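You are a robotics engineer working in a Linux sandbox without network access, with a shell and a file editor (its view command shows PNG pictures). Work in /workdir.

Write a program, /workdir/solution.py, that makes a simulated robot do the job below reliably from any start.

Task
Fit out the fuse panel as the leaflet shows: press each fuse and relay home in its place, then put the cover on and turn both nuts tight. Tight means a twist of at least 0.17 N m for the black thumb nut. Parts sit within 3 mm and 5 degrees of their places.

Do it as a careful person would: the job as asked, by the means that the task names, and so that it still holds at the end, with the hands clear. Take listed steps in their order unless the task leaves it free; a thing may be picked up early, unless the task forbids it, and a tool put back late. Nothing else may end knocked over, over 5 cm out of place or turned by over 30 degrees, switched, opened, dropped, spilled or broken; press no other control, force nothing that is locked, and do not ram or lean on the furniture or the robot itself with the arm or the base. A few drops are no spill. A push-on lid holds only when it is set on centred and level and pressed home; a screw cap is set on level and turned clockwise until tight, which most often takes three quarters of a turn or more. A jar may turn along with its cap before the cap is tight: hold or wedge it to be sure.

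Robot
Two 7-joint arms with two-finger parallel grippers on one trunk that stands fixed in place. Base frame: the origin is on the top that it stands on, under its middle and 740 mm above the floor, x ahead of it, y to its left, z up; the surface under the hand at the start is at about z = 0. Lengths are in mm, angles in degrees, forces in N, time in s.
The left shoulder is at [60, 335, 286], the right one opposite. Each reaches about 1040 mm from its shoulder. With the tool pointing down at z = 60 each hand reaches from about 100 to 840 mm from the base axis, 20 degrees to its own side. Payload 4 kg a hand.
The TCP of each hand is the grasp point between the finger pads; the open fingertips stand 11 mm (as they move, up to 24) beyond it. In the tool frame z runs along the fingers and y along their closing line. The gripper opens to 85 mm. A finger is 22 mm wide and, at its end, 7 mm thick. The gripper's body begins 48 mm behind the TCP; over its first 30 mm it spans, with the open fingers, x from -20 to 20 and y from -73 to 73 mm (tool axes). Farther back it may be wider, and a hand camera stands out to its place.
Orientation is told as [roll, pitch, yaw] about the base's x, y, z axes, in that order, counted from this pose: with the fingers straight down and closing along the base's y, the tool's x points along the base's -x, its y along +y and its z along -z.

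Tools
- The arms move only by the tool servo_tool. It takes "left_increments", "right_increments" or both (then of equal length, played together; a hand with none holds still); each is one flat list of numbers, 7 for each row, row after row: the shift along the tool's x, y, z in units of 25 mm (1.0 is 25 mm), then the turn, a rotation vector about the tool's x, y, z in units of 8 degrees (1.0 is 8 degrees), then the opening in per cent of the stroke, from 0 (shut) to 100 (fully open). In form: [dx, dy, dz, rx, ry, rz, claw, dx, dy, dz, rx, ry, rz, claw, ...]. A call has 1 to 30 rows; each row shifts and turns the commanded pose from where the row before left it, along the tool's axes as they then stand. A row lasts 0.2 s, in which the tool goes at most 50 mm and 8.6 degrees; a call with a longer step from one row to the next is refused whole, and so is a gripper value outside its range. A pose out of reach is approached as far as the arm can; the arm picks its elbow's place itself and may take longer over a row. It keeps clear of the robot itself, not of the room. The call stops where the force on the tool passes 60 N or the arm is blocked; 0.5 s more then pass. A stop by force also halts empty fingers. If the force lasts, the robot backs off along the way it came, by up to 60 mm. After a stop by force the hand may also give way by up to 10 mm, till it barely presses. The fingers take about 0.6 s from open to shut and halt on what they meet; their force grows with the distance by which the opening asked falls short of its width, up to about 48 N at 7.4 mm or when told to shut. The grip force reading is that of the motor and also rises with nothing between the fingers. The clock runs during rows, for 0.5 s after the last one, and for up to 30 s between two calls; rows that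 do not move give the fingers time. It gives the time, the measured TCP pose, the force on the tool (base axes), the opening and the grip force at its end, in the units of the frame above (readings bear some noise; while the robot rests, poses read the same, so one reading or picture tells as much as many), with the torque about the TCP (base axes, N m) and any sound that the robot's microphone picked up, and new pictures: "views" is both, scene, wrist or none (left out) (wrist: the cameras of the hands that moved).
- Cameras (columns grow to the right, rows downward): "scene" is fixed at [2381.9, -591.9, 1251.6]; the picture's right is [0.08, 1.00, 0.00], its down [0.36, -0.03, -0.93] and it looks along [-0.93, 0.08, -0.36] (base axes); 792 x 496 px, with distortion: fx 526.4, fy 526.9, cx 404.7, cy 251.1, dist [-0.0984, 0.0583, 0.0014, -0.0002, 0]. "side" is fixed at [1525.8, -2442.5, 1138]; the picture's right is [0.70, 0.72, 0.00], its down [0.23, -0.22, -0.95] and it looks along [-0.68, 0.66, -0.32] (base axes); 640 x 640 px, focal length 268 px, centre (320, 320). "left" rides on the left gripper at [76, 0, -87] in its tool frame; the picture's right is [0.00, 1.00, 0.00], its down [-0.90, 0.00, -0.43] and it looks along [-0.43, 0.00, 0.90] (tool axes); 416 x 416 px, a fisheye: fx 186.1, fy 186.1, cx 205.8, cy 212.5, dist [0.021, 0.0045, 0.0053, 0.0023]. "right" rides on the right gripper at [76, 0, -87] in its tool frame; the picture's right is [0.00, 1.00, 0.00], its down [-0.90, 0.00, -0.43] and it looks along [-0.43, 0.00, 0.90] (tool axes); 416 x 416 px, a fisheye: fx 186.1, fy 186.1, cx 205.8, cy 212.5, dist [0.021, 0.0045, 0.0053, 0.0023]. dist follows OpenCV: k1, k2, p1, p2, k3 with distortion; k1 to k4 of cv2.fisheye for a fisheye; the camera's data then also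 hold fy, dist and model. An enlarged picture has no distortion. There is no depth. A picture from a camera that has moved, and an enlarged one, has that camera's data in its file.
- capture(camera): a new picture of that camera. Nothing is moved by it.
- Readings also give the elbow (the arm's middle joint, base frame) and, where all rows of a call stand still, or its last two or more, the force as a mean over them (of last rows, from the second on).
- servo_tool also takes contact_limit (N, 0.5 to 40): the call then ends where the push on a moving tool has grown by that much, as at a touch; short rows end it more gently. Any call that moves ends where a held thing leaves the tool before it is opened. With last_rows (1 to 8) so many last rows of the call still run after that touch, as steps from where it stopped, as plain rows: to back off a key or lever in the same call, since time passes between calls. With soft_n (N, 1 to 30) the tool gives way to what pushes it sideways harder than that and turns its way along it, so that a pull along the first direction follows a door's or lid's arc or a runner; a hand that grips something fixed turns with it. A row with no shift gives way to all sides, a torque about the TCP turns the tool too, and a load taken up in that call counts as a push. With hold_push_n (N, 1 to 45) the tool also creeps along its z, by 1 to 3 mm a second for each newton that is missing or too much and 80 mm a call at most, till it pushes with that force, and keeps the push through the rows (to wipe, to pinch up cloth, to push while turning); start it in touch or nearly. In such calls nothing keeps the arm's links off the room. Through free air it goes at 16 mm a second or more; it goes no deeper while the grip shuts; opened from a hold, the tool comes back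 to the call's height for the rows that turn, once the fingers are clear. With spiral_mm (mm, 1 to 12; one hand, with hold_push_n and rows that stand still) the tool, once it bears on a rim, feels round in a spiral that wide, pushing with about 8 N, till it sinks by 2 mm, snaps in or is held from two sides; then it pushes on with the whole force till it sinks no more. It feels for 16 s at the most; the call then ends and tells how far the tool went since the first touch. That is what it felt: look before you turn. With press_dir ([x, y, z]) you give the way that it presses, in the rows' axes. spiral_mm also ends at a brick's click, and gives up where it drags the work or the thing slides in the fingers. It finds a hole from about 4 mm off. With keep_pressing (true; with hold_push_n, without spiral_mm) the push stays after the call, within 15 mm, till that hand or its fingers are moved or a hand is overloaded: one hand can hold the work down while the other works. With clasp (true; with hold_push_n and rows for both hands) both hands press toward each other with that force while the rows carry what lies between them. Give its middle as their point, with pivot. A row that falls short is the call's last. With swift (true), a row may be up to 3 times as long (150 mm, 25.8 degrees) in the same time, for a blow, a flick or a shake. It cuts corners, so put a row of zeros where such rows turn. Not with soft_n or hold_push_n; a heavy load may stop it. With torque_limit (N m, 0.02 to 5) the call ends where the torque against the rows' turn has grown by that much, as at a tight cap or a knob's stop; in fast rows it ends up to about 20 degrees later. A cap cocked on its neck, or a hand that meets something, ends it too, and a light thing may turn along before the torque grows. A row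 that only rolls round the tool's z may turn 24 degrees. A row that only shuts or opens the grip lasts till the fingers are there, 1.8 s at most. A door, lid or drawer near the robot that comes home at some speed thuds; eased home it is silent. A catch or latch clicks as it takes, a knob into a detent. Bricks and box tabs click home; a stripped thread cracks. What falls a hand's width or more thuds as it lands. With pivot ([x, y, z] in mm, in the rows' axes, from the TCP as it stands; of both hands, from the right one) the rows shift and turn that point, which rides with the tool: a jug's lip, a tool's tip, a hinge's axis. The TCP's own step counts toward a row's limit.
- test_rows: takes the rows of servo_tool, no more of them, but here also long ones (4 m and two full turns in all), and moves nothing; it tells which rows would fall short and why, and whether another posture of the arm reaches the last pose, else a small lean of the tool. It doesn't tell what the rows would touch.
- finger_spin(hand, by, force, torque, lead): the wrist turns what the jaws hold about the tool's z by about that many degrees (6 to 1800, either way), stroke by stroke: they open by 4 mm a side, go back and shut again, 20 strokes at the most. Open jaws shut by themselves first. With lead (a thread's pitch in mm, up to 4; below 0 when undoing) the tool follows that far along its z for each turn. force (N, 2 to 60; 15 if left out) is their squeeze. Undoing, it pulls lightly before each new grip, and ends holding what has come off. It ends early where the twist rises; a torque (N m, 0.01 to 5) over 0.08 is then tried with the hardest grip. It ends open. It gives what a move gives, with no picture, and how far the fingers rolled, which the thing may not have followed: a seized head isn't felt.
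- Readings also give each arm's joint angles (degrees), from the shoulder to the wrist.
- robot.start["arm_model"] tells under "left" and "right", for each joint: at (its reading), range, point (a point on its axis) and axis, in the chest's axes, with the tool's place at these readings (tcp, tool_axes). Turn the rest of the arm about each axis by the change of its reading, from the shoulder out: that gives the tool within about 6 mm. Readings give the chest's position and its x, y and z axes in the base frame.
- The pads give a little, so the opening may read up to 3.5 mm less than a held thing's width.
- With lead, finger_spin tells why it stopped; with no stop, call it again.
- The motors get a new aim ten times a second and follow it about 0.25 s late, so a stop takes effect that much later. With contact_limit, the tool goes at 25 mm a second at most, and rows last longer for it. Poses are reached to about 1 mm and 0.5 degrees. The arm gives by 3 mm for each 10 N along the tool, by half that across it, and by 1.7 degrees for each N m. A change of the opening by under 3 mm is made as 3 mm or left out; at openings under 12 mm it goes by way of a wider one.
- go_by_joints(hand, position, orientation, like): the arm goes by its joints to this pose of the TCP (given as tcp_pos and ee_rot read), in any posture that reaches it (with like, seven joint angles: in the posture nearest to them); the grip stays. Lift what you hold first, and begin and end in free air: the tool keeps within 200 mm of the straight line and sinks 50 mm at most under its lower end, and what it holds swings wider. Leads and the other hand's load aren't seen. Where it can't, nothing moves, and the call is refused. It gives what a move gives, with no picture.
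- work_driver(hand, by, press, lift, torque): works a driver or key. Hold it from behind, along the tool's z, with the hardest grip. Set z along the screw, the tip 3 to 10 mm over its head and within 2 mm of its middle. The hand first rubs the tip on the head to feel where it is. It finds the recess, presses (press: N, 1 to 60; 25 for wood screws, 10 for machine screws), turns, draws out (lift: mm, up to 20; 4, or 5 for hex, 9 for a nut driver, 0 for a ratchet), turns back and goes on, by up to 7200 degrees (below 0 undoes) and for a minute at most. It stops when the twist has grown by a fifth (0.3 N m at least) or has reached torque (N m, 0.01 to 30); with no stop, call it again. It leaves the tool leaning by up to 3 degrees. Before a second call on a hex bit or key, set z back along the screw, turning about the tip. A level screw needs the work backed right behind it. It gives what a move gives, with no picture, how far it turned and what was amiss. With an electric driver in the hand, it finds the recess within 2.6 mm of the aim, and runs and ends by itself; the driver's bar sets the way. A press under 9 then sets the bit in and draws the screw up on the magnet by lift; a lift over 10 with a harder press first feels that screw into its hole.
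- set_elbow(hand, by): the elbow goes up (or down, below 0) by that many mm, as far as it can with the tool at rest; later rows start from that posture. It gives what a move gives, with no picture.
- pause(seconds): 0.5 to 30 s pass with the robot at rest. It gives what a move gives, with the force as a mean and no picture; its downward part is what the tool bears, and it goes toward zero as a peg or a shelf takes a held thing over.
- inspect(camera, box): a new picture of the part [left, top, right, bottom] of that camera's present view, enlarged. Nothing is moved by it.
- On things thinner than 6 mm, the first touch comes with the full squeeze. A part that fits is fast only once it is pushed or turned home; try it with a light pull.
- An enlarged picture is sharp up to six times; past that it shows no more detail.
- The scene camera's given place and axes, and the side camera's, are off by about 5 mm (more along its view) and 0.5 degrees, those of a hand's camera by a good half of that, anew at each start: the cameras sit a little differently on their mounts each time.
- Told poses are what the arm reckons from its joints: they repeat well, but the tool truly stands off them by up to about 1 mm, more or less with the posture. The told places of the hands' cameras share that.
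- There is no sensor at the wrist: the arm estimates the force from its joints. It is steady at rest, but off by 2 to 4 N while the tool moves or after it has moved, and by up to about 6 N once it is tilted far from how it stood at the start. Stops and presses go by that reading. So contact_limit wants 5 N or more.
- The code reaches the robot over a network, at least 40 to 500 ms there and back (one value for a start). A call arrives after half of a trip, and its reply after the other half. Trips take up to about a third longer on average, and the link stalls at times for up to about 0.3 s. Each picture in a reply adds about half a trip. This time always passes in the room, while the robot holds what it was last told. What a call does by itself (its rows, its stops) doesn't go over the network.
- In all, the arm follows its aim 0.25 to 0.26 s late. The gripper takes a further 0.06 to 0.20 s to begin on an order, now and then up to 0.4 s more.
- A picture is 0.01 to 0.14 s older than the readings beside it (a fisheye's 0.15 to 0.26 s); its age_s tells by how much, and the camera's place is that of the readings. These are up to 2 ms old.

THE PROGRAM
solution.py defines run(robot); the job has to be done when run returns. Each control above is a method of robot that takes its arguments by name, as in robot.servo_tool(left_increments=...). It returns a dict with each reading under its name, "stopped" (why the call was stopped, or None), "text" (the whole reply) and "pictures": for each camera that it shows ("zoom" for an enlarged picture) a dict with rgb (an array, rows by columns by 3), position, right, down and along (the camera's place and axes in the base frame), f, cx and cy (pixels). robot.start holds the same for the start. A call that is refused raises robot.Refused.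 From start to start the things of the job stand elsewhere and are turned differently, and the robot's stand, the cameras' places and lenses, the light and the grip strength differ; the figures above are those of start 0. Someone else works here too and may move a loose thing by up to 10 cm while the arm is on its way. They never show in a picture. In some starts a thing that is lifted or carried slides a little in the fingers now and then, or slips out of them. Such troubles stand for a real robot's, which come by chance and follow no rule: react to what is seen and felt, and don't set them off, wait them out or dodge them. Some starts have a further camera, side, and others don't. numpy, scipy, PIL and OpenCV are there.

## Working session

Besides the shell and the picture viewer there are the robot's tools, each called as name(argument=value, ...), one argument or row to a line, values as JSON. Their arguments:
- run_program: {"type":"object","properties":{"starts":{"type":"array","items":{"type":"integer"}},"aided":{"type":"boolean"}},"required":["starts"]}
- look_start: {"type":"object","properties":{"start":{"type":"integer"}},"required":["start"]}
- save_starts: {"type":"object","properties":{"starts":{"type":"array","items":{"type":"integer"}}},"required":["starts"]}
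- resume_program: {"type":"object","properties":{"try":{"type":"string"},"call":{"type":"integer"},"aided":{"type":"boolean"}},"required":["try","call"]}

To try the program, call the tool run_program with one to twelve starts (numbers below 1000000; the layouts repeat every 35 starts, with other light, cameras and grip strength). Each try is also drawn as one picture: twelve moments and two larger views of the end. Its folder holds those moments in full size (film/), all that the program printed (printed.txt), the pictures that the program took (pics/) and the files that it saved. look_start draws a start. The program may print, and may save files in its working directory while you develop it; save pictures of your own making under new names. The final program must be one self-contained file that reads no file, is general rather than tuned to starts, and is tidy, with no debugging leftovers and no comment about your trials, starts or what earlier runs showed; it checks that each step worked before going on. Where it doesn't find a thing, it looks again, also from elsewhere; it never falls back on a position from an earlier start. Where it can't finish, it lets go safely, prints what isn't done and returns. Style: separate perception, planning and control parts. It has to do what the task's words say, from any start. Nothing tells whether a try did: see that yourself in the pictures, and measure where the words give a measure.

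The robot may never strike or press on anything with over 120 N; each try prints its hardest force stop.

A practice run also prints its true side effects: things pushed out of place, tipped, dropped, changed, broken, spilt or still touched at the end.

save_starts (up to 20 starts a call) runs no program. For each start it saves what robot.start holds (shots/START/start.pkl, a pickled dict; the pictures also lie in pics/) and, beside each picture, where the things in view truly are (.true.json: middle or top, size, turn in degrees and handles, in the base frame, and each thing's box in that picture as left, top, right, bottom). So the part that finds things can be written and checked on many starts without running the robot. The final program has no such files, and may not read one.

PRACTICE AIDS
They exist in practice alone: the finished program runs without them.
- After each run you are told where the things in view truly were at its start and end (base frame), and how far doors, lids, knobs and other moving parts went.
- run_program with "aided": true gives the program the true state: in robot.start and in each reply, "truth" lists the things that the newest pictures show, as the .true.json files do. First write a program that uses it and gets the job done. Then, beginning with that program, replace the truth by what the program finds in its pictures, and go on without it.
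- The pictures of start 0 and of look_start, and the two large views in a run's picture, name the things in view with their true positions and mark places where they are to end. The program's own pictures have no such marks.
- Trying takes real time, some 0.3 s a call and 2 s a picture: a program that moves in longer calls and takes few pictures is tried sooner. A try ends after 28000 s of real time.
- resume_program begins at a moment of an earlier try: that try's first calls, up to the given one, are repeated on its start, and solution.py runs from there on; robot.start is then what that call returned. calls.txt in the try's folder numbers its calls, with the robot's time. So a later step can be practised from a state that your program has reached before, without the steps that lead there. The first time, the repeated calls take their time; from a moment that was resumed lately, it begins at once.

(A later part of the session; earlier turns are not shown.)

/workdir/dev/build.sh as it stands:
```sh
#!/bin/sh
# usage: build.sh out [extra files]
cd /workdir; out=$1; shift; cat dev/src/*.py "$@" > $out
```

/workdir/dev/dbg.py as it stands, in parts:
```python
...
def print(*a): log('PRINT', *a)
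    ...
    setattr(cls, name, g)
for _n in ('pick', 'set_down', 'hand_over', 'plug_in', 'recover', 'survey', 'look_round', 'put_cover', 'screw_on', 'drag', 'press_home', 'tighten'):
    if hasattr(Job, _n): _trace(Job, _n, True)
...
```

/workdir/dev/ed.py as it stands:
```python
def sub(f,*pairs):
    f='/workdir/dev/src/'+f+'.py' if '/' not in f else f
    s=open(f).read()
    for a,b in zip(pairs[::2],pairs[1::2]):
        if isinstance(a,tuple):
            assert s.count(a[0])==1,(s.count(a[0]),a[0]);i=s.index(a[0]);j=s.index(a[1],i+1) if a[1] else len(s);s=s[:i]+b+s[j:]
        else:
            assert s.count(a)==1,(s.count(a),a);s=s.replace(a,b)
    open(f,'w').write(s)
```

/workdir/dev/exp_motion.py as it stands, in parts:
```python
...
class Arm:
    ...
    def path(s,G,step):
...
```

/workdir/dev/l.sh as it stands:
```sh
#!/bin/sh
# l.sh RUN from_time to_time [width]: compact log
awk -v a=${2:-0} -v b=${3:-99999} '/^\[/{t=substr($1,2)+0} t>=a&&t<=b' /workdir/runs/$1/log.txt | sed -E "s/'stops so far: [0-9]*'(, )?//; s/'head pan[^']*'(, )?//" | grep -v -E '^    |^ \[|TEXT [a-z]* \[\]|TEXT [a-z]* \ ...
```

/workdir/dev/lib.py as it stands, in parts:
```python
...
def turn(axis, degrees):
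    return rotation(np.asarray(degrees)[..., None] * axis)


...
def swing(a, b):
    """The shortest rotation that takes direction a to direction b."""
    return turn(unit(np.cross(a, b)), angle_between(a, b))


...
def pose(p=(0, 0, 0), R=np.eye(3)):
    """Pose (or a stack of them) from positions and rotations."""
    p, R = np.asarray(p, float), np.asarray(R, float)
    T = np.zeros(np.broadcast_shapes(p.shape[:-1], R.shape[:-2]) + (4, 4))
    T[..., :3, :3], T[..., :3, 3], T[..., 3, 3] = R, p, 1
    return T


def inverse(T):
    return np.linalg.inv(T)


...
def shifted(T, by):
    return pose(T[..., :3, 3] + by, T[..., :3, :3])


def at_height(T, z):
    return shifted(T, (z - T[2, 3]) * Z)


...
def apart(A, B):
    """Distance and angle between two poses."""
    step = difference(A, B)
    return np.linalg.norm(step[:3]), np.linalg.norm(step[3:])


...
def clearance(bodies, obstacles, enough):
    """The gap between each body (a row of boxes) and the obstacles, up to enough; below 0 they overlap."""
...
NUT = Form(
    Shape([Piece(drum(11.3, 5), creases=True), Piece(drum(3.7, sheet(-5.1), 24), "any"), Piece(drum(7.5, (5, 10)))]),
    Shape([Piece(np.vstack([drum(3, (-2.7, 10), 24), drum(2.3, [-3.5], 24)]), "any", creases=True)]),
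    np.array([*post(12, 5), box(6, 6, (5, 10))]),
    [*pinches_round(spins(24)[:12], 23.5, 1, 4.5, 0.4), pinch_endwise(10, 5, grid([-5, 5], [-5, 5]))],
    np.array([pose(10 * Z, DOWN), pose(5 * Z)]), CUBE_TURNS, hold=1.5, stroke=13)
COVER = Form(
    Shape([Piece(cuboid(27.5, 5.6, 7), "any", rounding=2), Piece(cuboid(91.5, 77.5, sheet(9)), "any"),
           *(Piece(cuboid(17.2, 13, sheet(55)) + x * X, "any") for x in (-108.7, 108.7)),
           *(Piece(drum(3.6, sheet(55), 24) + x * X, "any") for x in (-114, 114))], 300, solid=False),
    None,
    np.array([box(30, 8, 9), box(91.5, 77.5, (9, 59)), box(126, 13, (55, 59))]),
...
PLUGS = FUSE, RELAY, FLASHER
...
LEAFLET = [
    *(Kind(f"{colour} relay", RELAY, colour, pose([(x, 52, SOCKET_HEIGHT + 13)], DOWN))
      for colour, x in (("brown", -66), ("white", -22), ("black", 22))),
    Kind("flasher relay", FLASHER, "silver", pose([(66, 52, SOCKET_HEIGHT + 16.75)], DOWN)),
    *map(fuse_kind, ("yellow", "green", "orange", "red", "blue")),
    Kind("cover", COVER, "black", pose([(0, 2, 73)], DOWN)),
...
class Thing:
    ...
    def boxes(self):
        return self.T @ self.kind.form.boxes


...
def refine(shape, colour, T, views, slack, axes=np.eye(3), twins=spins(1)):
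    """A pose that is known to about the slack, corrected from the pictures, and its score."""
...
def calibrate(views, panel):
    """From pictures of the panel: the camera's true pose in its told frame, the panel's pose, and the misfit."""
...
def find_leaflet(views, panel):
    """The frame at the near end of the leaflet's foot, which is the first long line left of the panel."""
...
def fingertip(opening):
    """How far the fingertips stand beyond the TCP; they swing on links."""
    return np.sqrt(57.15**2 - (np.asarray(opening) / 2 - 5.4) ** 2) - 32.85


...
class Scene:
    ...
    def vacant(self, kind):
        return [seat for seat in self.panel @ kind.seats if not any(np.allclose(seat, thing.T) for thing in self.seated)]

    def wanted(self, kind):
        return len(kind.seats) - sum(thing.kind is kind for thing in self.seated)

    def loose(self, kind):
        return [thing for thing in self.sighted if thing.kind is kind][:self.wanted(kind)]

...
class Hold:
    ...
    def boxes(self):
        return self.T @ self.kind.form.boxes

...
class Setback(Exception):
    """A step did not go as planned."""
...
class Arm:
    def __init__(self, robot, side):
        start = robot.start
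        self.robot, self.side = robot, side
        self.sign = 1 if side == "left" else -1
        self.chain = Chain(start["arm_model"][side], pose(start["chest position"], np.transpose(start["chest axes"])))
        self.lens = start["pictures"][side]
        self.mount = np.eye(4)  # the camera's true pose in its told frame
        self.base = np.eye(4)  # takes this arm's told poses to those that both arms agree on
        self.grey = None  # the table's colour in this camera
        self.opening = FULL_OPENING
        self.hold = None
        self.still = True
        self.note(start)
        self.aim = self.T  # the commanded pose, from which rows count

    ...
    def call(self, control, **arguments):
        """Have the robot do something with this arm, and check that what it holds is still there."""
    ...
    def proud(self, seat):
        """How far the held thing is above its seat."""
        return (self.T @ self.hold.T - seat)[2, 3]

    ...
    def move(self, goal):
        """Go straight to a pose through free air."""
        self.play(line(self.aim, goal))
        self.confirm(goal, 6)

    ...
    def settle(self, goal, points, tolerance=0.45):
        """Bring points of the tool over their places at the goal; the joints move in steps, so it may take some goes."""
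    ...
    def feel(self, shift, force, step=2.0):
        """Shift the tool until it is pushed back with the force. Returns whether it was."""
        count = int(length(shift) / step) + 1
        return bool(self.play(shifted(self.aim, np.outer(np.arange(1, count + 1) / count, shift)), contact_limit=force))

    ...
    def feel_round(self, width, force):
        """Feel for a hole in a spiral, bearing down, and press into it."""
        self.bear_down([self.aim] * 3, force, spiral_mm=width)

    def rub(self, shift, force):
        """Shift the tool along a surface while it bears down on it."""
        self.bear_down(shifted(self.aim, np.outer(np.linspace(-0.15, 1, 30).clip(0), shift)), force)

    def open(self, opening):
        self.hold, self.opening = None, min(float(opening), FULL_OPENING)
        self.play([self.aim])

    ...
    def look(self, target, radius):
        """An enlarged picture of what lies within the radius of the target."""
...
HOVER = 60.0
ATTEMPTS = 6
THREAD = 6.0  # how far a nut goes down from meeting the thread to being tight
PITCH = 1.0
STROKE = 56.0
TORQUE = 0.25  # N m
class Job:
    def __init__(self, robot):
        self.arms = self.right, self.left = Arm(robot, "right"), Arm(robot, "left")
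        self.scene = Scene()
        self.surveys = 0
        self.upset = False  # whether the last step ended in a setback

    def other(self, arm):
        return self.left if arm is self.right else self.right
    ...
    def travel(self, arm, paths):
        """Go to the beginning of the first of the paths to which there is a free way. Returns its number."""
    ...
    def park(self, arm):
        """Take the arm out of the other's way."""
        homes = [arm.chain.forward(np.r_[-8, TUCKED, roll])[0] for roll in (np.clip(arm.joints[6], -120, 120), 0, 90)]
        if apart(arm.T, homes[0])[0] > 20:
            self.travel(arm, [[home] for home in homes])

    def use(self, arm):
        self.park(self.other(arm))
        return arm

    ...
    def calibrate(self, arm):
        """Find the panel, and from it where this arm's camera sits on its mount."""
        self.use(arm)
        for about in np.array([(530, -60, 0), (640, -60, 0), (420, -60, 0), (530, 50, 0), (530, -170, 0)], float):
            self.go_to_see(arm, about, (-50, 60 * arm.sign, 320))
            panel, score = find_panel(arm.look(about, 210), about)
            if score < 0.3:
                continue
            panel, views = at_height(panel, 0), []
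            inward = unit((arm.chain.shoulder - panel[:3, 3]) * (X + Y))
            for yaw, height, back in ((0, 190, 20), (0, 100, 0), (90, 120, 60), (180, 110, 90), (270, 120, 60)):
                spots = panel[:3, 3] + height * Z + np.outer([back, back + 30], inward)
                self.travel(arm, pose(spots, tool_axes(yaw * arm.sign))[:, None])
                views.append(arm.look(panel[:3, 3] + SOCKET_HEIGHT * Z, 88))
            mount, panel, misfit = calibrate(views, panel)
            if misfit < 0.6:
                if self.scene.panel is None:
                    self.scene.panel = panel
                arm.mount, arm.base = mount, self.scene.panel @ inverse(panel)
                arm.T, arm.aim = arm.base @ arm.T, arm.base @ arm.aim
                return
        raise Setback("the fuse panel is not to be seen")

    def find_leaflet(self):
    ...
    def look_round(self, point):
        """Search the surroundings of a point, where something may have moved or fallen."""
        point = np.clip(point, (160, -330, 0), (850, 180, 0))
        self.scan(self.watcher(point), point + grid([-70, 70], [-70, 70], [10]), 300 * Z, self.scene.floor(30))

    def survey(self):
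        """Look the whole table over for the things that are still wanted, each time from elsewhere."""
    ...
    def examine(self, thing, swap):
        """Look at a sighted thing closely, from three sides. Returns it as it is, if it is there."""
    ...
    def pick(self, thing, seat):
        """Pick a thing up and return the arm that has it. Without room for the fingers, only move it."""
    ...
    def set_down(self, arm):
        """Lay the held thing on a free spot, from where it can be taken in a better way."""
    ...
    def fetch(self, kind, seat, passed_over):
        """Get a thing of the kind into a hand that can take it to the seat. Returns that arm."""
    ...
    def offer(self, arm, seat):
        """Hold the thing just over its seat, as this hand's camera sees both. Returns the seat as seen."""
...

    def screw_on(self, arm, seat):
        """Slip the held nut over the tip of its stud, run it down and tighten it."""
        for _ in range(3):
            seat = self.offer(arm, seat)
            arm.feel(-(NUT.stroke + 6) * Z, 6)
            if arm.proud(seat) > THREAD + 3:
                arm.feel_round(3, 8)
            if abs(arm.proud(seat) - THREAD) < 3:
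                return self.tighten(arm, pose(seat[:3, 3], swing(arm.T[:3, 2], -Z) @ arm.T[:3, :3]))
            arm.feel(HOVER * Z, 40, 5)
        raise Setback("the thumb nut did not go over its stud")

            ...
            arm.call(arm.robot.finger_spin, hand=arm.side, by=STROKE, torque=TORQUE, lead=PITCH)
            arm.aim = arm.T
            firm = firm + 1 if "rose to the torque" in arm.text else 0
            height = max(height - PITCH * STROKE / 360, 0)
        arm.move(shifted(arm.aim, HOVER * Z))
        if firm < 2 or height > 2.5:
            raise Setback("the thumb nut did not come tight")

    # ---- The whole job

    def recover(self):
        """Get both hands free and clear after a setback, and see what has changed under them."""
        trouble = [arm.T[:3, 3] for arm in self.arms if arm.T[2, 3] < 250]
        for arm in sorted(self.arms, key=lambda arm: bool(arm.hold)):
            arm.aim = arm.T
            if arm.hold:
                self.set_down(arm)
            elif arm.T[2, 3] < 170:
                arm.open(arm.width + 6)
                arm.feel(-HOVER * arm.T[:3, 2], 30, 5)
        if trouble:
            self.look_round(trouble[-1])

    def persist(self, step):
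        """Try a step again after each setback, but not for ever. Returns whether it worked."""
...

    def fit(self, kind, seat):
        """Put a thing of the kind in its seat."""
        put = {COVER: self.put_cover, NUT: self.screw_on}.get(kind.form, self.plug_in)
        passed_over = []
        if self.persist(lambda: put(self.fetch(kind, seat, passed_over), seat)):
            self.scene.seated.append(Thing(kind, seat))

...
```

```bash
cd /workdir && cat > tmp/e.py <<'EOF'
import sys;sys.path.insert(0,'dev')
from ed import sub
sub('e_arm','''np.linspace(-0.15, 1, 30).clip(0), shift)), force)''','''np.linspace(-0.15, 1, 30).clip(0), shift)), force,
                       contact_limit=force + 15)''')
sub('f_job',('    def screw_on(self','    # ---- The whole job'),'''    def put_nut(self, arm, seat):
        """Slip the held nut over the tip of its stud."""
        for _ in range(3):
            seat = self.offer(arm, seat)
            arm.feel(-(NUT.stroke + 6) * Z, 6)
            if arm.proud(seat) > THREAD + 3:
                arm.feel_round(3, 8)
            if abs(arm.proud(seat) - THREAD) < 3:
                self.started = arm, pose(seat[:3, 3], swing(arm.T[:3, 2], -Z) @ arm.T[:3, :3])
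                return arm.open(arm.width + 8)
            arm.feel(HOVER * Z, 40, 5)
        raise Setback("the thumb nut did not go over its stud")

    def tighten(self, arm, seat):
        """Turn the nut on the stud in strokes so short that the fingers clear the cover, until it is tight."""
        def measure(height):
            view = arm.look(seat[:3, 3], 26)
            seen, score = refine(NUT.shape, "black", shifted(seat, height * Z), [view], [0.2, 0.2, 2, 0.5, 0.5, 0.1])
            return (seen - seat)[2, 3] if score > 0.2 else height

        grip = seat @ pose((NUT.hold - fingertip(NUT.pinches[0].width)) * Z, turn(Z, -STROKE / 2))
        height, firm = THREAD, 0
        if apart(arm.T, grip)[0] > 20:
            self.use(arm).open(NUT.pinches[0].width + 10)
            self.travel(arm, [[shifted(grip, HOVER * Z), grip, grip @ pose(R=turn(Z, STROKE))]])
            height = measure(THREAD / 2)
        for stroke in range(int(2 * THREAD / PITCH * 360 / STROKE)):
            arm.settle(shifted(grip, height * Z), fingertip(0) * Z, tolerance=0.8)
            if stroke % 8 == 7 or firm:
                height = measure(height)
            if firm == 2:
                break
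            arm.call(arm.robot.finger_spin, hand=arm.side, by=STROKE, torque=TORQUE, lead=PITCH)
            arm.aim = arm.T
            if "nothing" in arm.text:
                self.started = None
                raise Setback("the thumb nut has come off its stud")
            firm = firm + 1 if "rose to the torque" in arm.text else 0
            height = max(height - PITCH * STROKE / 360, 0)
        arm.move(shifted(arm.aim, HOVER * Z))
        if firm < 2 or height > 2.5:
            raise Setback("the thumb nut did not come tight")
        self.started = None

''',
'''        self.upset = False  # whether the last step ended in a setback
''','''        self.upset = False  # whether the last step ended in a setback
        self.started = None  # the arm and the seat of a nut that is on its stud, but not yet tight
''',
'''        if trouble:
''','''        if trouble and self.surveys:
''',
('    def fit(self, kind',None),'''    def make_room(self, space):
        """Move away the loose nuts that lie in or near a space."""
        self.look_round(self.scene.panel[:3, 3])
        for tries in range(ATTEMPTS):
            nuts = [nut for nut in self.scene.loose(LEAFLET[-1]) if clearance(nut.boxes[None], space, 20)[0] < 20]
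            if nuts and (nut := self.examine(nuts[0], tries)) and (arm := self.pick(nut, self.scene.panel)):
                self.set_down(arm)

    def fit(self, kind, seat):
        """Put a thing of the kind in its seat."""
        def step():
            if not self.started:
                put(self.fetch(kind, seat, passed_over), seat)
            if self.started:
                self.tighten(*self.started)

        put = {COVER: self.put_cover, NUT: self.put_nut}.get(kind.form, self.plug_in)
        passed_over, self.started = [], None
        if kind.form is COVER:
            self.persist(lambda: self.make_room(seat @ COVER.boxes))
        if self.persist(step):
            self.scene.seated.append(Thing(kind, seat))

    def prepare(self):
        for arm in self.arms:
            arm.move(at_height(arm.T, 345))
        for arm in self.arms:
            self.calibrate(arm)
        self.find_leaflet()
        self.survey()

    def work(self):
        """Fit the relays and fuses, then the cover, then the nuts; what fails gets a second turn within its stage."""
        for stage in (PLUGS, [COVER], [NUT]):
            kinds = [kind for kind in LEAFLET if kind.form in stage]
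            for kind in 2 * kinds:
                for seat in self.scene.vacant(kind):
                    self.fit(kind, seat)
            if any(map(self.scene.wanted, kinds)):
                return

    def withdraw(self):
        for arm in self.arms:
            self.park(arm)


def run(robot):
    job = Job(robot)
    if job.persist(job.prepare):
        job.work()
    job.persist(job.withdraw)
    missing = [f"{count} x {kind.name}" for kind in LEAFLET if (count := job.scene.wanted(kind))]
    print("Not done: " + ", ".join(missing) if missing else "The panel is fitted out, covered and screwed tight.")
''',
'''        self.use(arm)
        for about in''','''        if self.use(arm).calibrated:
            return
        for about in''',
'''                arm.mount, arm.base = mount, self.scene.panel @ inverse(panel)
''','''                arm.mount, arm.base, arm.calibrated = mount, self.scene.panel @ inverse(panel), True
''')
sub('e_arm','''        self.grey = None''','''        self.calibrated = False
        self.grey = None''')
EOF
python tmp/e.py && sed -i "s/'screw_on'/'put_nut', 'make_room'/" dev/dbg.py && dev/build.sh dev/lib.py && dev/build.sh solution.py dev/dbg.py && python -c "import solution" && rm -f log.txt; cat dev/s.py; grep -h -o "TEXT.*" runs/02[1-5]*/log.txt | grep -o "[^']*nothing[^']*" | sort | uniq -c | sort -rn | cut -c1-250 | head
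```

```text
"""summary of runs: s.py 017 [start]"""
import sys,glob,re
for d in sorted(glob.glob(f'/workdir/runs/{sys.argv[1]}_start{sys.argv[2] if len(sys.argv)>2 else "*"}'),key=lambda d:int(re.findall(r'start(\d+)',d)[0])):
    L=open(d+'/log.txt').read().split('\n');o=[];cur='prep'
    for l in L:
        t=l[1:l.find(']')]
        if '==== FIT' in l: cur=l.split('FIT ')[1].split(' [')[0];o.append('.')
        elif 'PRINT' in l: o.append(f"\n   [{t}|{cur}] {l.split('PRINT ')[1].replace('Setback: ','')[:110]}")
        elif 'SET_DOWN' in l: o.append('d')
        elif 'SURVEY' in l: o.append('S')
        elif 'LOOK_ROUND' in l: o.append('l')
        elif 'feel_round' in l: o.append('@')
        elif ' DRAG' in l: o.append('g')
        elif 'heard' in l and not re.search(r"heard: snap'",l): o.append('<'+t+' '+re.search(r"heard: ([^']*)",l)[1]+'>')
        elif re.match(r'\S*(Error|Setback)',l): o.append('\n   !!'+l[:150])
    print(d.split('/')[-1],[l for l in L if l.startswith('[')][-1].split(']')[0]+']',''.join(o)[:int(sys.argv[3]) if len(sys.argv)>3 else 1500])
     24 stopped: the grip shut on nothing
      9 stopped: the jaws are shut, and hold nothing
```

run_program(
  starts=[1,3,5,8,16,19,28,33],
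)

```text
start 1: the program ran to its end; ended at 1796 s after 813 calls; force stops 0; side effects: none; picture: runs/026_start1/film.png
truly, at the start (base frame, mm): panel cover middle [941.0, -44.0, 34.0], turned 155.0 degrees; yellow blade fuse middle [414.0, -238.0, 4.0], turned 130.0 degrees; yellow blade fuse middle [224.0, -293.0, 4.0], turned 120.0 degrees; yellow blade fuse middle [519.0, 82.0, 4.0], turned -91.0 degrees; yellow blade fuse middle [480.0, 10.0, 4.0], turned 114.0 degrees; green blade fuse middle [600.0, -184.0, 7.0], turned -90.0 degrees; green blade fuse middle [314.0, -296.0, 4.0], turned 117.0 degrees; green blade fuse middle [342.0, 100.0, 4.0], turned 75.0 degrees; orange blade fuse middle [257.0, 76.0, 4.0], turned -20.0 degrees; orange blade fuse middle [203.0, -55.0, 4.0], turned -9.0 degrees; red blade fuse middle [380.0, -335.0, 4.0], turned -119.0 degrees; blue blade fuse middle [100.0, -28.0, 4.0], turned 79.0 degrees; blue blade fuse middle [413.0, 4.0, 7.0], turned 90.0 degrees; brown relay middle [516.0, -237.0, 14.0], turned -26.0 degrees; white relay middle [150.0, -223.0, 14.0], turned -17.0 degrees; black relay middle [98.0, 57.0, 14.0], turned 9.0 degrees
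truly, at the end (base frame, mm): panel cover middle [941.0, -44.0, 34.0], turned 155.0 degrees; yellow blade fuse middle [572.0, -90.0, 28.0], turned 180.0 degrees; yellow blade fuse middle [488.0, -136.0, 28.0], turned -180.0 degrees; yellow blade fuse middle [460.0, -90.0, 28.0], turned -180.0 degrees; yellow blade fuse middle [544.0, -136.0, 28.0], turned -180.0 degrees; green blade fuse middle [460.0, -136.0, 28.0], turned -180.0 degrees; green blade fuse middle [600.0, -90.0, 28.0], turned 180.0 degrees; green blade fuse middle [516.0, -90.0, 28.0], turned 180.0 degrees; orange blade fuse middle [544.0, -90.0, 28.0], turned 0.0 degrees; orange blade fuse middle [600.0, -136.0, 28.0], turned -180.0 degrees; red blade fuse middle [516.0, -136.0, 28.0], turned -180.0 degrees; blue blade fuse middle [572.0, -136.0, 28.0], turned -180.0 degrees; blue blade fuse middle [488.0, -90.0, 28.0], turned -180.0 degrees; brown relay middle [464.0, -38.0, 32.0], turned 0.0 degrees; white relay middle [508.0, -38.0, 32.0], turned 0.0 degrees; black relay middle [98.0, 57.0, 14.0], turned 9.0 degrees

start 3: the program ran to its end; ended at 3917 s after 2297 calls; force stops 0; side effects: none; picture: runs/026_start3/film.png
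truly, at the start (base frame, mm): panel cover middle [881.0, -10.0, 34.0], turned 138.0 degrees; yellow blade fuse middle [491.0, -237.0, 4.0], turned -64.0 degrees; yellow blade fuse middle [529.0, 108.0, 4.0], turned -80.0 degrees; yellow blade fuse middle [235.0, 116.0, 4.0], turned -111.0 degrees; yellow blade fuse middle [440.0, 93.0, 4.0], turned -176.0 degrees; green blade fuse middle [149.0, -31.0, 4.0], turned 125.0 degrees; green blade fuse middle [300.0, -163.0, 4.0], turned 54.0 degrees; green blade fuse middle [153.0, -176.0, 4.0], turned 67.0 degrees; orange blade fuse middle [595.0, -237.0, 4.0], turned -174.0 degrees; orange blade fuse middle [435.0, -110.0, 7.0], turned -4.0 degrees; red blade fuse middle [508.0, -139.0, 5.0], turned -106.0 degrees; blue blade fuse middle [609.0, 88.0, 4.0], turned -33.0 degrees; brown relay middle [215.0, 55.0, 16.0], turned 127.0 degrees; white relay middle [338.0, -268.0, 14.0], turned -39.0 degrees; black relay middle [397.0, 169.0, 14.0], turned 96.0 degrees; flasher relay middle [267.0, 164.0, 15.0], turned -92.0 degrees
truly, at the end (base frame, mm): panel cover middle [881.0, -10.0, 34.0], turned 138.0 degrees; yellow blade fuse middle [622.0, -40.0, 28.0], turned 180.0 degrees; yellow blade fuse middle [538.0, -86.0, 28.0], turned -180.0 degrees; yellow blade fuse middle [594.0, -86.0, 28.0], turned -180.0 degrees; yellow blade fuse middle [510.0, -40.0, 28.0], turned 180.0 degrees; green blade fuse middle [650.0, -40.0, 28.0], turned 180.0 degrees; green blade fuse middle [510.0, -86.0, 28.0], turned -180.0 degrees; green blade fuse middle [566.0, -40.0, 28.0], turned -180.0 degrees; orange blade fuse middle [277.0, -246.0, 15.0], turned 150.0 degrees; orange blade fuse middle [594.0, -40.0, 28.0], turned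 -180.0 degrees; red blade fuse middle [566.0, -86.0, 28.0], turned 180.0 degrees; blue blade fuse middle [538.0, -40.0, 28.0], turned -180.0 degrees; blue blade fuse middle [622.0, -86.0, 28.0], turned -180.0 degrees; brown relay middle [514.0, 12.0, 32.0], turned 0.0 degrees; white relay middle [558.0, 12.0, 32.0], turned 0.0 degrees; black relay middle [602.0, 12.0, 32.0], turned 0.0 degrees

start 5: the program ran to its end; ended at 2901 s after 1310 calls; force stops 0; side effects: none; picture: runs/026_start5/film.png
truly, at the start (base frame, mm): panel cover middle [873.0, 52.0, 34.0], turned -73.0 degrees; yellow blade fuse middle [460.0, 43.0, 9.0], turned 90.0 degrees; yellow blade fuse middle [225.0, 139.0, 4.0], turned -58.0 degrees; yellow blade fuse middle [634.0, 94.0, 4.0], turned 176.0 degrees; yellow blade fuse middle [403.0, -241.0, 4.0], turned -23.0 degrees; green blade fuse middle [732.0, -170.0, 4.0], turned -84.0 degrees; green blade fuse middle [455.0, -105.0, 8.0], turned -178.0 degrees; green blade fuse middle [346.0, 106.0, 4.0], turned 102.0 degrees; orange blade fuse middle [665.0, -174.0, 4.0], turned -157.0 degrees; orange blade fuse middle [535.0, 84.0, 4.0], turned 99.0 degrees; red blade fuse middle [329.0, -230.0, 4.0], turned 132.0 degrees; blue blade fuse middle [224.0, -90.0, 6.0], turned 180.0 degrees; blue blade fuse middle [474.0, -235.0, 4.0], turned 22.0 degrees; brown relay middle [523.0, -158.0, 14.0], turned -175.0 degrees; white relay middle [221.0, -21.0, 16.0], turned 158.0 degrees; black relay middle [489.0, -304.0, 14.0], turned -92.0 degrees
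truly, at the end (base frame, mm): panel cover middle [580.0, -39.0, 48.0], turned 0.0 degrees; yellow blade fuse middle [510.0, -40.0, 28.0], turned 0.0 degrees; yellow blade fuse middle [622.0, -40.0, 28.0], turned 180.0 degrees; yellow blade fuse middle [538.0, -86.0, 28.0], turned 180.0 degrees; yellow blade fuse middle [594.0, -86.0, 28.0], turned 180.0 degrees; green blade fuse middle [510.0, -86.0, 28.0], turned 180.0 degrees; green blade fuse middle [566.0, -40.0, 28.0], turned 0.0 degrees; green blade fuse middle [650.0, -40.0, 28.0], turned -180.0 degrees; orange blade fuse middle [650.0, -86.0, 28.0], turned -180.0 degrees; orange blade fuse middle [594.0, -40.0, 28.0], turned -180.0 degrees; red blade fuse middle [566.0, -86.0, 29.0], turned -180.0 degrees; blue blade fuse middle [622.0, -86.0, 28.0], turned 0.0 degrees; blue blade fuse middle [538.0, -40.0, 28.0], turned 180.0 degrees; brown relay middle [514.0, 12.0, 32.0], turned 0.0 degrees; white relay middle [558.0, 12.0, 32.0], turned 0.0 degrees; black relay middle [601.0, 12.0, 32.0], turned 0.0 degrees

start 8: the program ran to its end; ended at 972 s after 590 calls; force stops 0; side effects: none; picture: runs/026_start8/film.png
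truly, at the start (base frame, mm): panel cover middle [922.0, 13.0, 34.0], turned -173.0 degrees; yellow blade fuse middle [530.0, 116.0, 4.0], turned -139.0 degrees; yellow blade fuse middle [492.0, -293.0, 4.0], turned -40.0 degrees; yellow blade fuse middle [318.0, -175.0, 4.0], turned 33.0 degrees; yellow blade fuse middle [451.0, 95.0, 4.0], turned 135.0 degrees; green blade fuse middle [229.0, 63.0, 7.0], turned 102.0 degrees; green blade fuse middle [320.0, 110.0, 4.0], turned -45.0 degrees; green blade fuse middle [175.0, 132.0, 4.0], turned 8.0 degrees; orange blade fuse middle [536.0, 58.0, 6.0], turned 90.0 degrees; orange blade fuse middle [467.0, -229.0, 4.0], turned 142.0 degrees; red blade fuse middle [743.0, -7.0, 4.0], turned 94.0 degrees; blue blade fuse middle [155.0, -163.0, 4.0], turned -114.0 degrees; blue blade fuse middle [514.0, -164.0, 4.0], turned -103.0 degrees; brown relay middle [386.0, 115.0, 14.0], turned -83.0 degrees; white relay middle [475.0, 1.0, 18.0], turned 89.0 degrees; black relay middle [201.0, -237.0, 14.0], turned 127.0 degrees
truly, at the end (base frame, mm): panel cover middle [922.0, 13.0, 34.0], turned -173.0 degrees; yellow blade fuse middle [530.0, 116.0, 4.0], turned -139.0 degrees; yellow blade fuse middle [492.0, -293.0, 4.0], turned -40.0 degrees; yellow blade fuse middle [318.0, -175.0, 4.0], turned 33.0 degrees; yellow blade fuse middle [451.0, 95.0, 4.0], turned 135.0 degrees; green blade fuse middle [229.0, 63.0, 7.0], turned 102.0 degrees; green blade fuse middle [320.0, 110.0, 4.0], turned -45.0 degrees; green blade fuse middle [175.0, 132.0, 4.0], turned 8.0 degrees; orange blade fuse middle [536.0, 58.0, 6.0], turned 90.0 degrees; orange blade fuse middle [467.0, -229.0, 4.0], turned 142.0 degrees; red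 blade fuse middle [743.0, -7.0, 4.0], turned 94.0 degrees; blue blade fuse middle [155.0, -163.0, 4.0], turned -114.0 degrees; blue blade fuse middle [514.0, -164.0, 4.0], turned -103.0 degrees; brown relay middle [514.0, 12.0, 32.0], turned 0.0 degrees; white relay middle [558.0, 12.0, 32.0], turned 0.0 degrees; black relay middle [602.0, 12.0, 32.0], turned 1.0 degrees
              ^^^^^^^^^^^^^^^^^^^^^^^^^^^^^^^^^^^^
SystemExit: too many surveys

start 16: the program ran to its end; ended at 931 s after 570 calls; force stops 0; side effects: none; picture: runs/026_start16/film.png
truly, at the start (base frame, mm): panel cover middle [957.0, -55.0, 34.0], turned 136.0 degrees; yellow blade fuse middle [228.0, -276.0, 4.0], turned -101.0 degrees; yellow blade fuse middle [178.0, 58.0, 4.0], turned 117.0 degrees; yellow blade fuse middle [323.0, 165.0, 4.0], turned -138.0 degrees; yellow blade fuse middle [539.0, 118.0, 4.0], turned -73.0 degrees; green blade fuse middle [476.0, 111.0, 4.0], turned -49.0 degrees; green blade fuse middle [155.0, -121.0, 4.0], turned -44.0 degrees; green blade fuse middle [261.0, 117.0, 4.0], turned 31.0 degrees; orange blade fuse middle [573.0, -174.0, 4.0], turned 89.0 degrees; orange blade fuse middle [492.0, -251.0, 4.0], turned -77.0 degrees; red blade fuse middle [492.0, -137.0, 6.0], turned -90.0 degrees; blue blade fuse middle [614.0, 58.0, 6.0], turned 108.0 degrees; blue blade fuse middle [499.0, -188.0, 4.0], turned -172.0 degrees; brown relay middle [398.0, 136.0, 14.0], turned 161.0 degrees; white relay middle [186.0, -27.0, 14.0], turned 56.0 degrees; black relay middle [270.0, -186.0, 14.0], turned -121.0 degrees
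truly, at the end (base frame, mm): panel cover middle [957.0, -55.0, 34.0], turned 136.0 degrees; yellow blade fuse middle [228.0, -276.0, 4.0], turned -101.0 degrees; yellow blade fuse middle [178.0, 58.0, 4.0], turned 117.0 degrees; yellow blade fuse middle [323.0, 165.0, 4.0], turned -138.0 degrees; yellow blade fuse middle [539.0, 118.0, 4.0], turned -73.0 degrees; green blade fuse middle [476.0, 111.0, 4.0], turned -49.0 degrees; green blade fuse middle [155.0, -121.0, 4.0], turned -44.0 degrees; green blade fuse middle [261.0, 117.0, 4.0], turned 31.0 degrees; orange blade fuse middle [573.0, -174.0, 4.0], turned 89.0 degrees; orange blade fuse middle [492.0, -251.0, 4.0], turned -77.0 degrees; red blade fuse middle [492.0, -137.0, 6.0], turned -90.0 degrees; blue blade fuse middle [688.0, 96.0, 4.0], turned 137.0 degrees; blue blade fuse middle [499.0, -188.0, 4.0], turned -172.0 degrees; brown relay middle [514.0, 12.0, 32.0], turned 0.0 degrees; white relay middle [558.0, 12.0, 32.0], turned 0.0 degrees; black relay middle [602.0, 12.0, 32.0], turned 0.0 degrees
              ^^^^^^^^^^^^^^^^^^^^^^^^^^^^^^^^^^^^
SystemExit: too many surveys

start 19: the program ran to its end; ended at 2935 s after 1253 calls; force stops 0; side effects: none; picture: runs/026_start19/film.png
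truly, at the start (base frame, mm): panel cover middle [816.0, -49.0, 34.0], turned -98.0 degrees; yellow blade fuse middle [262.0, 115.0, 4.0], turned -43.0 degrees; yellow blade fuse middle [583.0, -221.0, 4.0], turned 139.0 degrees; yellow blade fuse middle [219.0, -78.0, 6.0], turned 180.0 degrees; yellow blade fuse middle [343.0, 129.0, 4.0], turned 90.0 degrees; green blade fuse middle [457.0, -213.0, 4.0], turned 53.0 degrees; green blade fuse middle [519.0, -199.0, 4.0], turned 8.0 degrees; green blade fuse middle [457.0, -41.0, 21.0], turned 177.0 degrees; orange blade fuse middle [461.0, 83.0, 4.0], turned 70.0 degrees; orange blade fuse middle [364.0, -205.0, 4.0], turned 76.0 degrees; red blade fuse middle [548.0, -135.0, 6.0], turned -90.0 degrees; blue blade fuse middle [637.0, 125.0, 4.0], turned -66.0 degrees; blue blade fuse middle [685.0, -170.0, 4.0], turned 0.0 degrees; brown relay middle [577.0, 117.0, 14.0], turned -130.0 degrees; white relay middle [197.0, -233.0, 14.0], turned -78.0 degrees; black relay middle [467.0, 145.0, 14.0], turned 111.0 degrees
truly, at the end (base frame, mm): panel cover middle [581.0, -38.0, 48.0], turned 0.0 degrees; yellow blade fuse middle [538.0, -86.0, 28.0], turned 180.0 degrees; yellow blade fuse middle [622.0, -40.0, 28.0], turned 180.0 degrees; yellow blade fuse middle [594.0, -86.0, 28.0], turned -180.0 degrees; yellow blade fuse middle [510.0, -40.0, 28.0], turned 180.0 degrees; green blade fuse middle [650.0, -40.0, 28.0], turned 0.0 degrees; green blade fuse middle [566.0, -40.0, 28.0], turned 180.0 degrees; green blade fuse middle [510.0, -86.0, 29.0], turned 0.0 degrees; orange blade fuse middle [594.0, -40.0, 29.0], turned -180.0 degrees; orange blade fuse middle [650.0, -86.0, 28.0], turned 180.0 degrees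; red blade fuse middle [566.0, -86.0, 28.0], turned 180.0 degrees; blue blade fuse middle [622.0, -86.0, 28.0], turned -180.0 degrees; blue blade fuse middle [538.0, -40.0, 28.0], turned 180.0 degrees; brown relay middle [514.0, 12.0, 32.0], turned 0.0 degrees; white relay middle [558.0, 12.0, 32.0], turned 0.0 degrees; black relay middle [602.0, 12.0, 32.0], turned -1.0 degrees

start 28: the program ran to its end; ended at 1660 s after 1038 calls; force stops 0; side effects: none; picture: runs/026_start28/film.png
truly, at the start (base frame, mm): panel cover middle [929.0, -97.0, 34.0], turned -18.0 degrees; yellow blade fuse middle [491.0, -274.0, 4.0], turned 73.0 degrees; yellow blade fuse middle [281.0, -303.0, 4.0], turned -78.0 degrees; yellow blade fuse middle [355.0, -272.0, 4.0], turned 143.0 degrees; yellow blade fuse middle [631.0, 19.0, 4.0], turned -11.0 degrees; green blade fuse middle [529.0, -213.0, 4.0], turned -118.0 degrees; green blade fuse middle [660.0, -254.0, 4.0], turned -105.0 degrees; green blade fuse middle [203.0, -275.0, 4.0], turned -85.0 degrees; orange blade fuse middle [181.0, 51.0, 4.0], turned -45.0 degrees; orange blade fuse middle [240.0, 43.0, 4.0], turned -107.0 degrees; red blade fuse middle [382.0, 59.0, 4.0], turned -62.0 degrees; blue blade fuse middle [441.0, -173.0, 8.0], turned -169.0 degrees; blue blade fuse middle [713.0, -127.0, 7.0], turned 0.0 degrees; brown relay middle [168.0, -173.0, 14.0], turned -76.0 degrees; white relay middle [433.0, -11.0, 18.0], turned -178.0 degrees; black relay middle [429.0, -256.0, 14.0], turned 147.0 degrees
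truly, at the end (base frame, mm): panel cover middle [929.0, -97.0, 34.0], turned -18.0 degrees; yellow blade fuse middle [594.0, -136.0, 28.0], turned -180.0 degrees; yellow blade fuse middle [510.0, -90.0, 28.0], turned -180.0 degrees; yellow blade fuse middle [622.0, -90.0, 28.0], turned -180.0 degrees; yellow blade fuse middle [538.0, -136.0, 28.0], turned 180.0 degrees; green blade fuse middle [566.0, -90.0, 28.0], turned 180.0 degrees; green blade fuse middle [650.0, -90.0, 28.0], turned 0.0 degrees; green blade fuse middle [203.0, -275.0, 4.0], turned -85.0 degrees; orange blade fuse middle [181.0, 51.0, 4.0], turned -45.0 degrees; orange blade fuse middle [240.0, 43.0, 4.0], turned -107.0 degrees; red blade fuse middle [382.0, 59.0, 4.0], turned -62.0 degrees; blue blade fuse middle [442.0, -172.0, 8.0], turned -177.0 degrees; blue blade fuse middle [713.0, -127.0, 7.0], turned 0.0 degrees; brown relay middle [168.0, -173.0, 14.0], turned -76.0 degrees; white relay middle [558.0, -38.0, 32.0], turned 0.0 degrees; black relay middle [602.0, -38.0, 32.0], turned 0.0 degrees
              ^^^^^^^^^^^^^^^^^^^^^^^^^^^^^^^^^^^^
SystemExit: too many surveys

start 33: the program ran to its end; ended at 1916 s after 1108 calls; force stops 0; side effects: none; picture: runs/026_start33/film.png
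truly, at the start (base frame, mm): panel cover middle [942.0, 21.0, 34.0], turned 124.0 degrees; yellow blade fuse middle [614.0, -186.0, 5.0], turned -88.0 degrees; yellow blade fuse middle [464.0, -150.0, 8.0], turned -165.0 degrees; yellow blade fuse middle [535.0, -226.0, 4.0], turned -163.0 degrees; yellow blade fuse middle [539.0, 116.0, 4.0], turned -64.0 degrees; green blade fuse middle [685.0, -269.0, 4.0], turned 42.0 degrees; green blade fuse middle [368.0, 59.0, 4.0], turned -105.0 degrees; green blade fuse middle [443.0, 66.0, 4.0], turned -27.0 degrees; orange blade fuse middle [148.0, -182.0, 4.0], turned 19.0 degrees; orange blade fuse middle [150.0, -100.0, 4.0], turned 96.0 degrees; red blade fuse middle [378.0, -280.0, 4.0], turned 67.0 degrees; blue blade fuse middle [346.0, -218.0, 4.0], turned -151.0 degrees; blue blade fuse middle [248.0, -272.0, 4.0], turned 8.0 degrees; brown relay middle [603.0, 60.0, 14.0], turned 109.0 degrees; white relay middle [318.0, 129.0, 14.0], turned -146.0 degrees; black relay middle [439.0, -29.0, 18.0], turned 178.0 degrees
truly, at the end (base frame, mm): panel cover middle [942.0, 21.0, 34.0], turned 124.0 degrees; yellow blade fuse middle [594.0, -136.0, 28.0], turned 0.0 degrees; yellow blade fuse middle [510.0, -90.0, 28.0], turned 180.0 degrees; yellow blade fuse middle [538.0, -136.0, 28.0], turned 0.0 degrees; yellow blade fuse middle [622.0, -90.0, 28.0], turned -180.0 degrees; green blade fuse middle [510.0, -136.0, 28.0], turned 0.0 degrees; green blade fuse middle [650.0, -90.0, 28.0], turned 180.0 degrees; green blade fuse middle [566.0, -90.0, 28.0], turned -180.0 degrees; orange blade fuse middle [594.0, -90.0, 28.0], turned -180.0 degrees; orange blade fuse middle [650.0, -136.0, 28.0], turned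 -180.0 degrees; red blade fuse middle [566.0, -136.0, 28.0], turned 180.0 degrees; blue blade fuse middle [622.0, -136.0, 28.0], turned -180.0 degrees; blue blade fuse middle [538.0, -90.0, 28.0], turned 180.0 degrees; brown relay middle [514.0, -38.0, 32.0], turned 0.0 degrees; white relay middle [558.0, -38.0, 32.0], turned 0.0 degrees; black relay middle [602.0, -38.0, 32.0], turned 0.0 degrees
```

```bash
cd /workdir; python dev/s.py 026 '*' 1100; ls runs/026_start5; cat runs/026_start5/printed.txt
```

```text
026_start1 [1796s c812] S...
   [370s c191|black relay] no free way for the left arm.
   [370s c191|black relay] no free way for the left arm.
   [370s c191|black relay] no free way for the left arm.
   [370s c191|black relay] no free way for the left arm.
   [370s c191|black relay] no free way for the left arm.
   [370s c191|black relay] no free way for the left arm..
   [409s c202|flasher relay] no free way for the left arm.
   [409s c202|flasher relay] no free way for the left arm.
   [409s c202|flasher relay] no free way for the left arm.
   [409s c202|flasher relay] no free way for the left arm.
   [409s c202|flasher relay] no free way for the left arm.
   [409s c202|flasher relay] no free way for the left arm........d..d@...g.
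   [1796s c812|black relay] no free way for the left arm.
   [1796s c812|black relay] no free way for the left arm.
   [1796s c812|black relay] no free way for the left arm.
   [1796s c812|black relay] no free way for the left arm.
   [1796s c812|black relay] no free way for the left arm.
   [1796s c812|black relay] no free way for the left arm..
   [1796s c812|flasher relay] no
026_start3 [3917s c2295] S..l......l....d.d
   [1270s c717|orange fuse] the orange fuse slipped from the right hand.lddddd
   [1457s c839|orange fuse] no good hold on the orange fuse.lddddd
   [1689s c964|orange fuse] no good hold on the orange fuse.lddddd
   [1892s c1087|orange fuse] no good hold on the orange fuse.lddddd
   [2091s c1213|orange fuse] no good hold on the orange fuse.lddddd
   [2290s c1338|orange fuse] no good hold on the orange fuse..l..@
   [2554s c1488|blue fuse] the blue fuse did not go home.dl.ddddd
   [2827s c1660|orange fuse] no good hold on the orange fuse.lddddd
   [3052s c1786|orange fuse] no good hold on the orange fuse.lddddd
   [3254s c1911|orange fuse] no good hold on the orange fuse.lddddd
   [3439s c2033|orange fuse] no good hold on the orange fuse.lddddd
   [3685s c2159|orange fuse] no good hold on the orange fuse.lddddd
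   [3905s c2285|orange fuse] no good hold on the orange fuse.l
   [3917s c2295|orange fuse] Not done: 1 x orange fuse, 1 x cover, 2 x thumb nut
026_start5 [2900s c1307] S..........l...d....lSd.@.@
   [2900s c1307|thumb nut] The panel is fitted out, covered and screwed tight.
026_start8 [972s c586] S..d..
   [610s c320|flasher relay] the flasher relay is not home.lSSS
   [904s c557|flasher relay] no flasher relay is to be seen.l
026_start16 [930s c570] S....
   [562s c294|flasher relay] the flasher relay is not home.lSSS
   [922s c564|flasher relay] no flasher relay is to be seen.l
026_start19 [2935s c1245] S..
   [367s c179|white relay] the left arm fell short by 10 mm and 2 degrees.dl..........@..d...ldd..
   [2935s c1245|thumb nut] The panel is fitted out, covered and screwed tight.
026_start28 [1658s c1036] S.
   [166s c103|brown relay] no free way for the right arm.l
   [176s c109|brown relay] no free way for the right arm.l
   [181s c115|brown relay] no free way for the right arm.l
   [187s c121|brown relay] no free way for the right arm.l
   [193s c127|brown relay] no free way for the right arm.l
   [199s c133|brown relay] no free way for the right arm..l.....d.d..d
   [1107s c578|green fuse] the green fuse slipped from the right hand.l.ll
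   [1244s c665|green fuse] no free way for the right arm.llllSlllS
   [1481s c876|green fuse] no free way for the right arm.l
   [1490s c882|green fuse] no free way for the right arm.llllSlll
026_start33 [1916s c1101] S....
   [565s c295|flasher relay] the flasher relay is not home.lSS
   [784s c481|flasher relay] no free way for the left arm.
   [784s c481|flasher relay] no free way for the left arm.
   [784s c481|flasher relay] no free way for the left arm.
   [784s c481|flasher relay] no free way for the left arm.
   [784s c481|flasher relay] no free way for the left arm..d.
   [953s c565|yellow fuse] the left jaws shut to 0.0 mm on the yellow fuse.l.l..........
   [1916s c1101|flasher relay] no free way for the left arm.
   [1916s c1101|flasher relay] no free way for the left arm.
   [1916s c1101|flasher relay] no free way for the left arm.
   [1916s c1101|flasher relay] no free way for the left arm.
   [1916s c1101|flasher relay] no free way for the left arm.
   [1916s c1101|flasher relay] no free way for the left arm.
   [1916s c1101|flasher relay] Not done: 1 x flasher relay, 1 x cover, 2 x thumb nut
calls.txt
events.pkl
film
film.png
log.txt
pics
printed.txt
solution.py
views.pkl
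```

View /workdir/runs/026_start5/film.png

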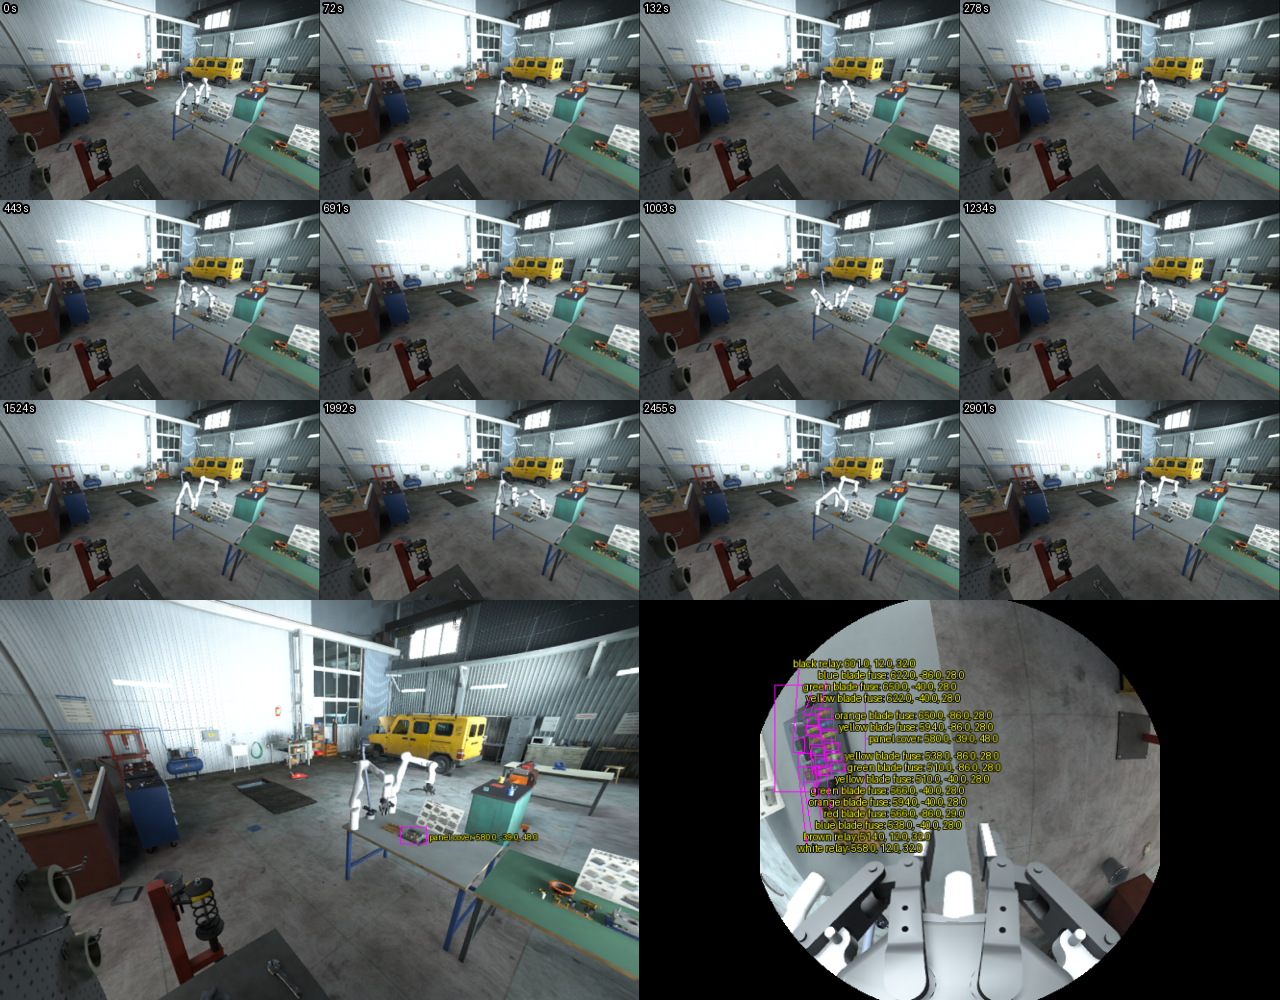

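```bash
cd /workdir && for s in "8 575 612" "16 530 563" "33 533 566"; do set -- $s; echo "-- $1"; dev/l.sh 026_start$1 $2 $3 150 | sed -n '/PLUG_IN/,$p'; done; grep -h -A7 "PLUG_IN" runs/026_start{5,19,3}/log.txt | grep -B3 -A4 "40.8\]" | grep feel | cut -c1-120 | head; grep -c PRESS_HOME runs/026*/log.txt
```

```text
-- 8
-- 16
-- 33
[534s c274] PLUG_IN R [645.6 -37.3 40.8]
[542s c277] refine v 89 [0.11 -0.32 0 0 0 0 ] 0.79
[542s c278] refine v 90 [0.16 -0.19 0.58 0.08 -0.71 0 ] 0.59
[548s c285] settle [646.3 -37.4 77.5]
[550s c286] feel [0 0 -23.5] 10 -> True R [646.6 -37.5 69.2] F [0.1 1.9 1.8] w 29.6
[554s c287] feel [0 0 -45.] 40 2.5 -> True R [649.2 -37.1 61.3] F [2.3 2.5 0.7] w 29.6
[556s c288] feel [0 0 -45.] 40 5 -> True R [649.5 -36.9 60.5] F [1.1 2. 0.5] w 29.6
[558s c290] PRESS_HOME R flasher relay [645.7 -37.7 40.7]
[561s c293] settle [645.7 -37.7 93.5]
[564s c294] feel [0 0 -45.] 40 4 -> True R [645.1 -37. 87. ] F [-0.6 -0.7 2.7] w 0.0
[565s c295] PRINT Setback: the flasher relay is not home.
[565s c295] RECOVER
[449s c235]    feel [ -0.   -0.  -23.5] 10 -> True L [602.6  10.2  63.5] F [0.8 0.3 0.4] w 27.9
[441s c250]    feel [ -0.   -0.  -23.5] 10 -> True R [601.7  12.4  63.6] F [1.  1.8 1.8] w 28.2
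runs/026_start1/log.txt:0
runs/026_start16/log.txt:1
runs/026_start19/log.txt:0
runs/026_start28/log.txt:0
runs/026_start3/log.txt:0
runs/026_start33/log.txt:1
runs/026_start5/log.txt:0
runs/026_start8/log.txt:1
```

```bash
cd /workdir/dev && export OMP_NUM_THREADS=1; cat why.py; for r in 026_start1 026_start28 026_start33; do python why.py $r 0 2>&1 | cut -c1-200 | head -12; done
```

```text
"""why.py RUN [k]: explain a failed travel"""
from v import *
np.set_printoptions(precision=1,suppress=True,linewidth=160)
class Rb: start=pickle.load(open('/workdir/shots/0/start.pkl','rb'))
def rebuild(e):
    job=Job(Rb);f=lambda L:[Thing(LEAFLET[k],T,s) for k,T,s in L]
    job.scene=Scene(e['panel'],e['leaflet'],f(e['sighted']),f(e['seated']))
    for a,(T,j,w,h) in zip(job.arms,e.get('now',[])): a.T,a.joints,a.width,a.hold=T,j,w,h and Hold(LEAFLET[h[0]],h[1],h[2])
    return job
def worst(body,obs):
    g=np.array([clearance(body[:,None],o[None],15) for o in obs]);o,b=np.unravel_index(g.argmin(),g.shape)
    return f'gap {g.min():.0f} box{b} obs{o}{obs[o,:3,3].round()}' if g.min()<15 else 'ok'
if __name__=='__main__':
    e=[e for e in Run(sys.argv[1]).events if e['tag']=='travel'][int(sys.argv[2]) if len(sys.argv)>2 else 0]
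    job=rebuild(e);a=getattr(job,e['side']);o=job.other(a);obs=np.vstack([job.scene.obstacles(),o.chain.body(o.joints,o.width,o.load)])
    print(e['msg'],len(e['goals']),'goals; now',a.T[:3,3],a.joints,worst(a.chain.body(a.joints,a.width,a.load),obs),'nobs',len(obs))
    for P in e['goals'][:3]:
        T=P[0]
        print(T[:3,3],T[:3,2],T[:3,0],a.chain.stretch(T).round(),[(p.round().astype(int).tolist(),worst(a.chain.body(p,a.width,a.load),obs)) for p in a.chain.postures(P)[:2]])
no free way for the left arm 0 goals; now [467.3 386.3 329.8] [ -6.3  14.    2.6  86.   -0.9  80.1 -59.5] ok nobs 96
no free way for the right arm 0 goals; now [ 714.1 -186.8  213. ] [ 13.4  57.6   4.6  30.2  -3.9  92.3 -11.1] ok nobs 96
no free way for the left arm 0 goals; now [467.5 386.1 329.9] [  -5.2   14.1    3.5   85.9   -0.7   79.9 -119. ] ok nobs 96
```

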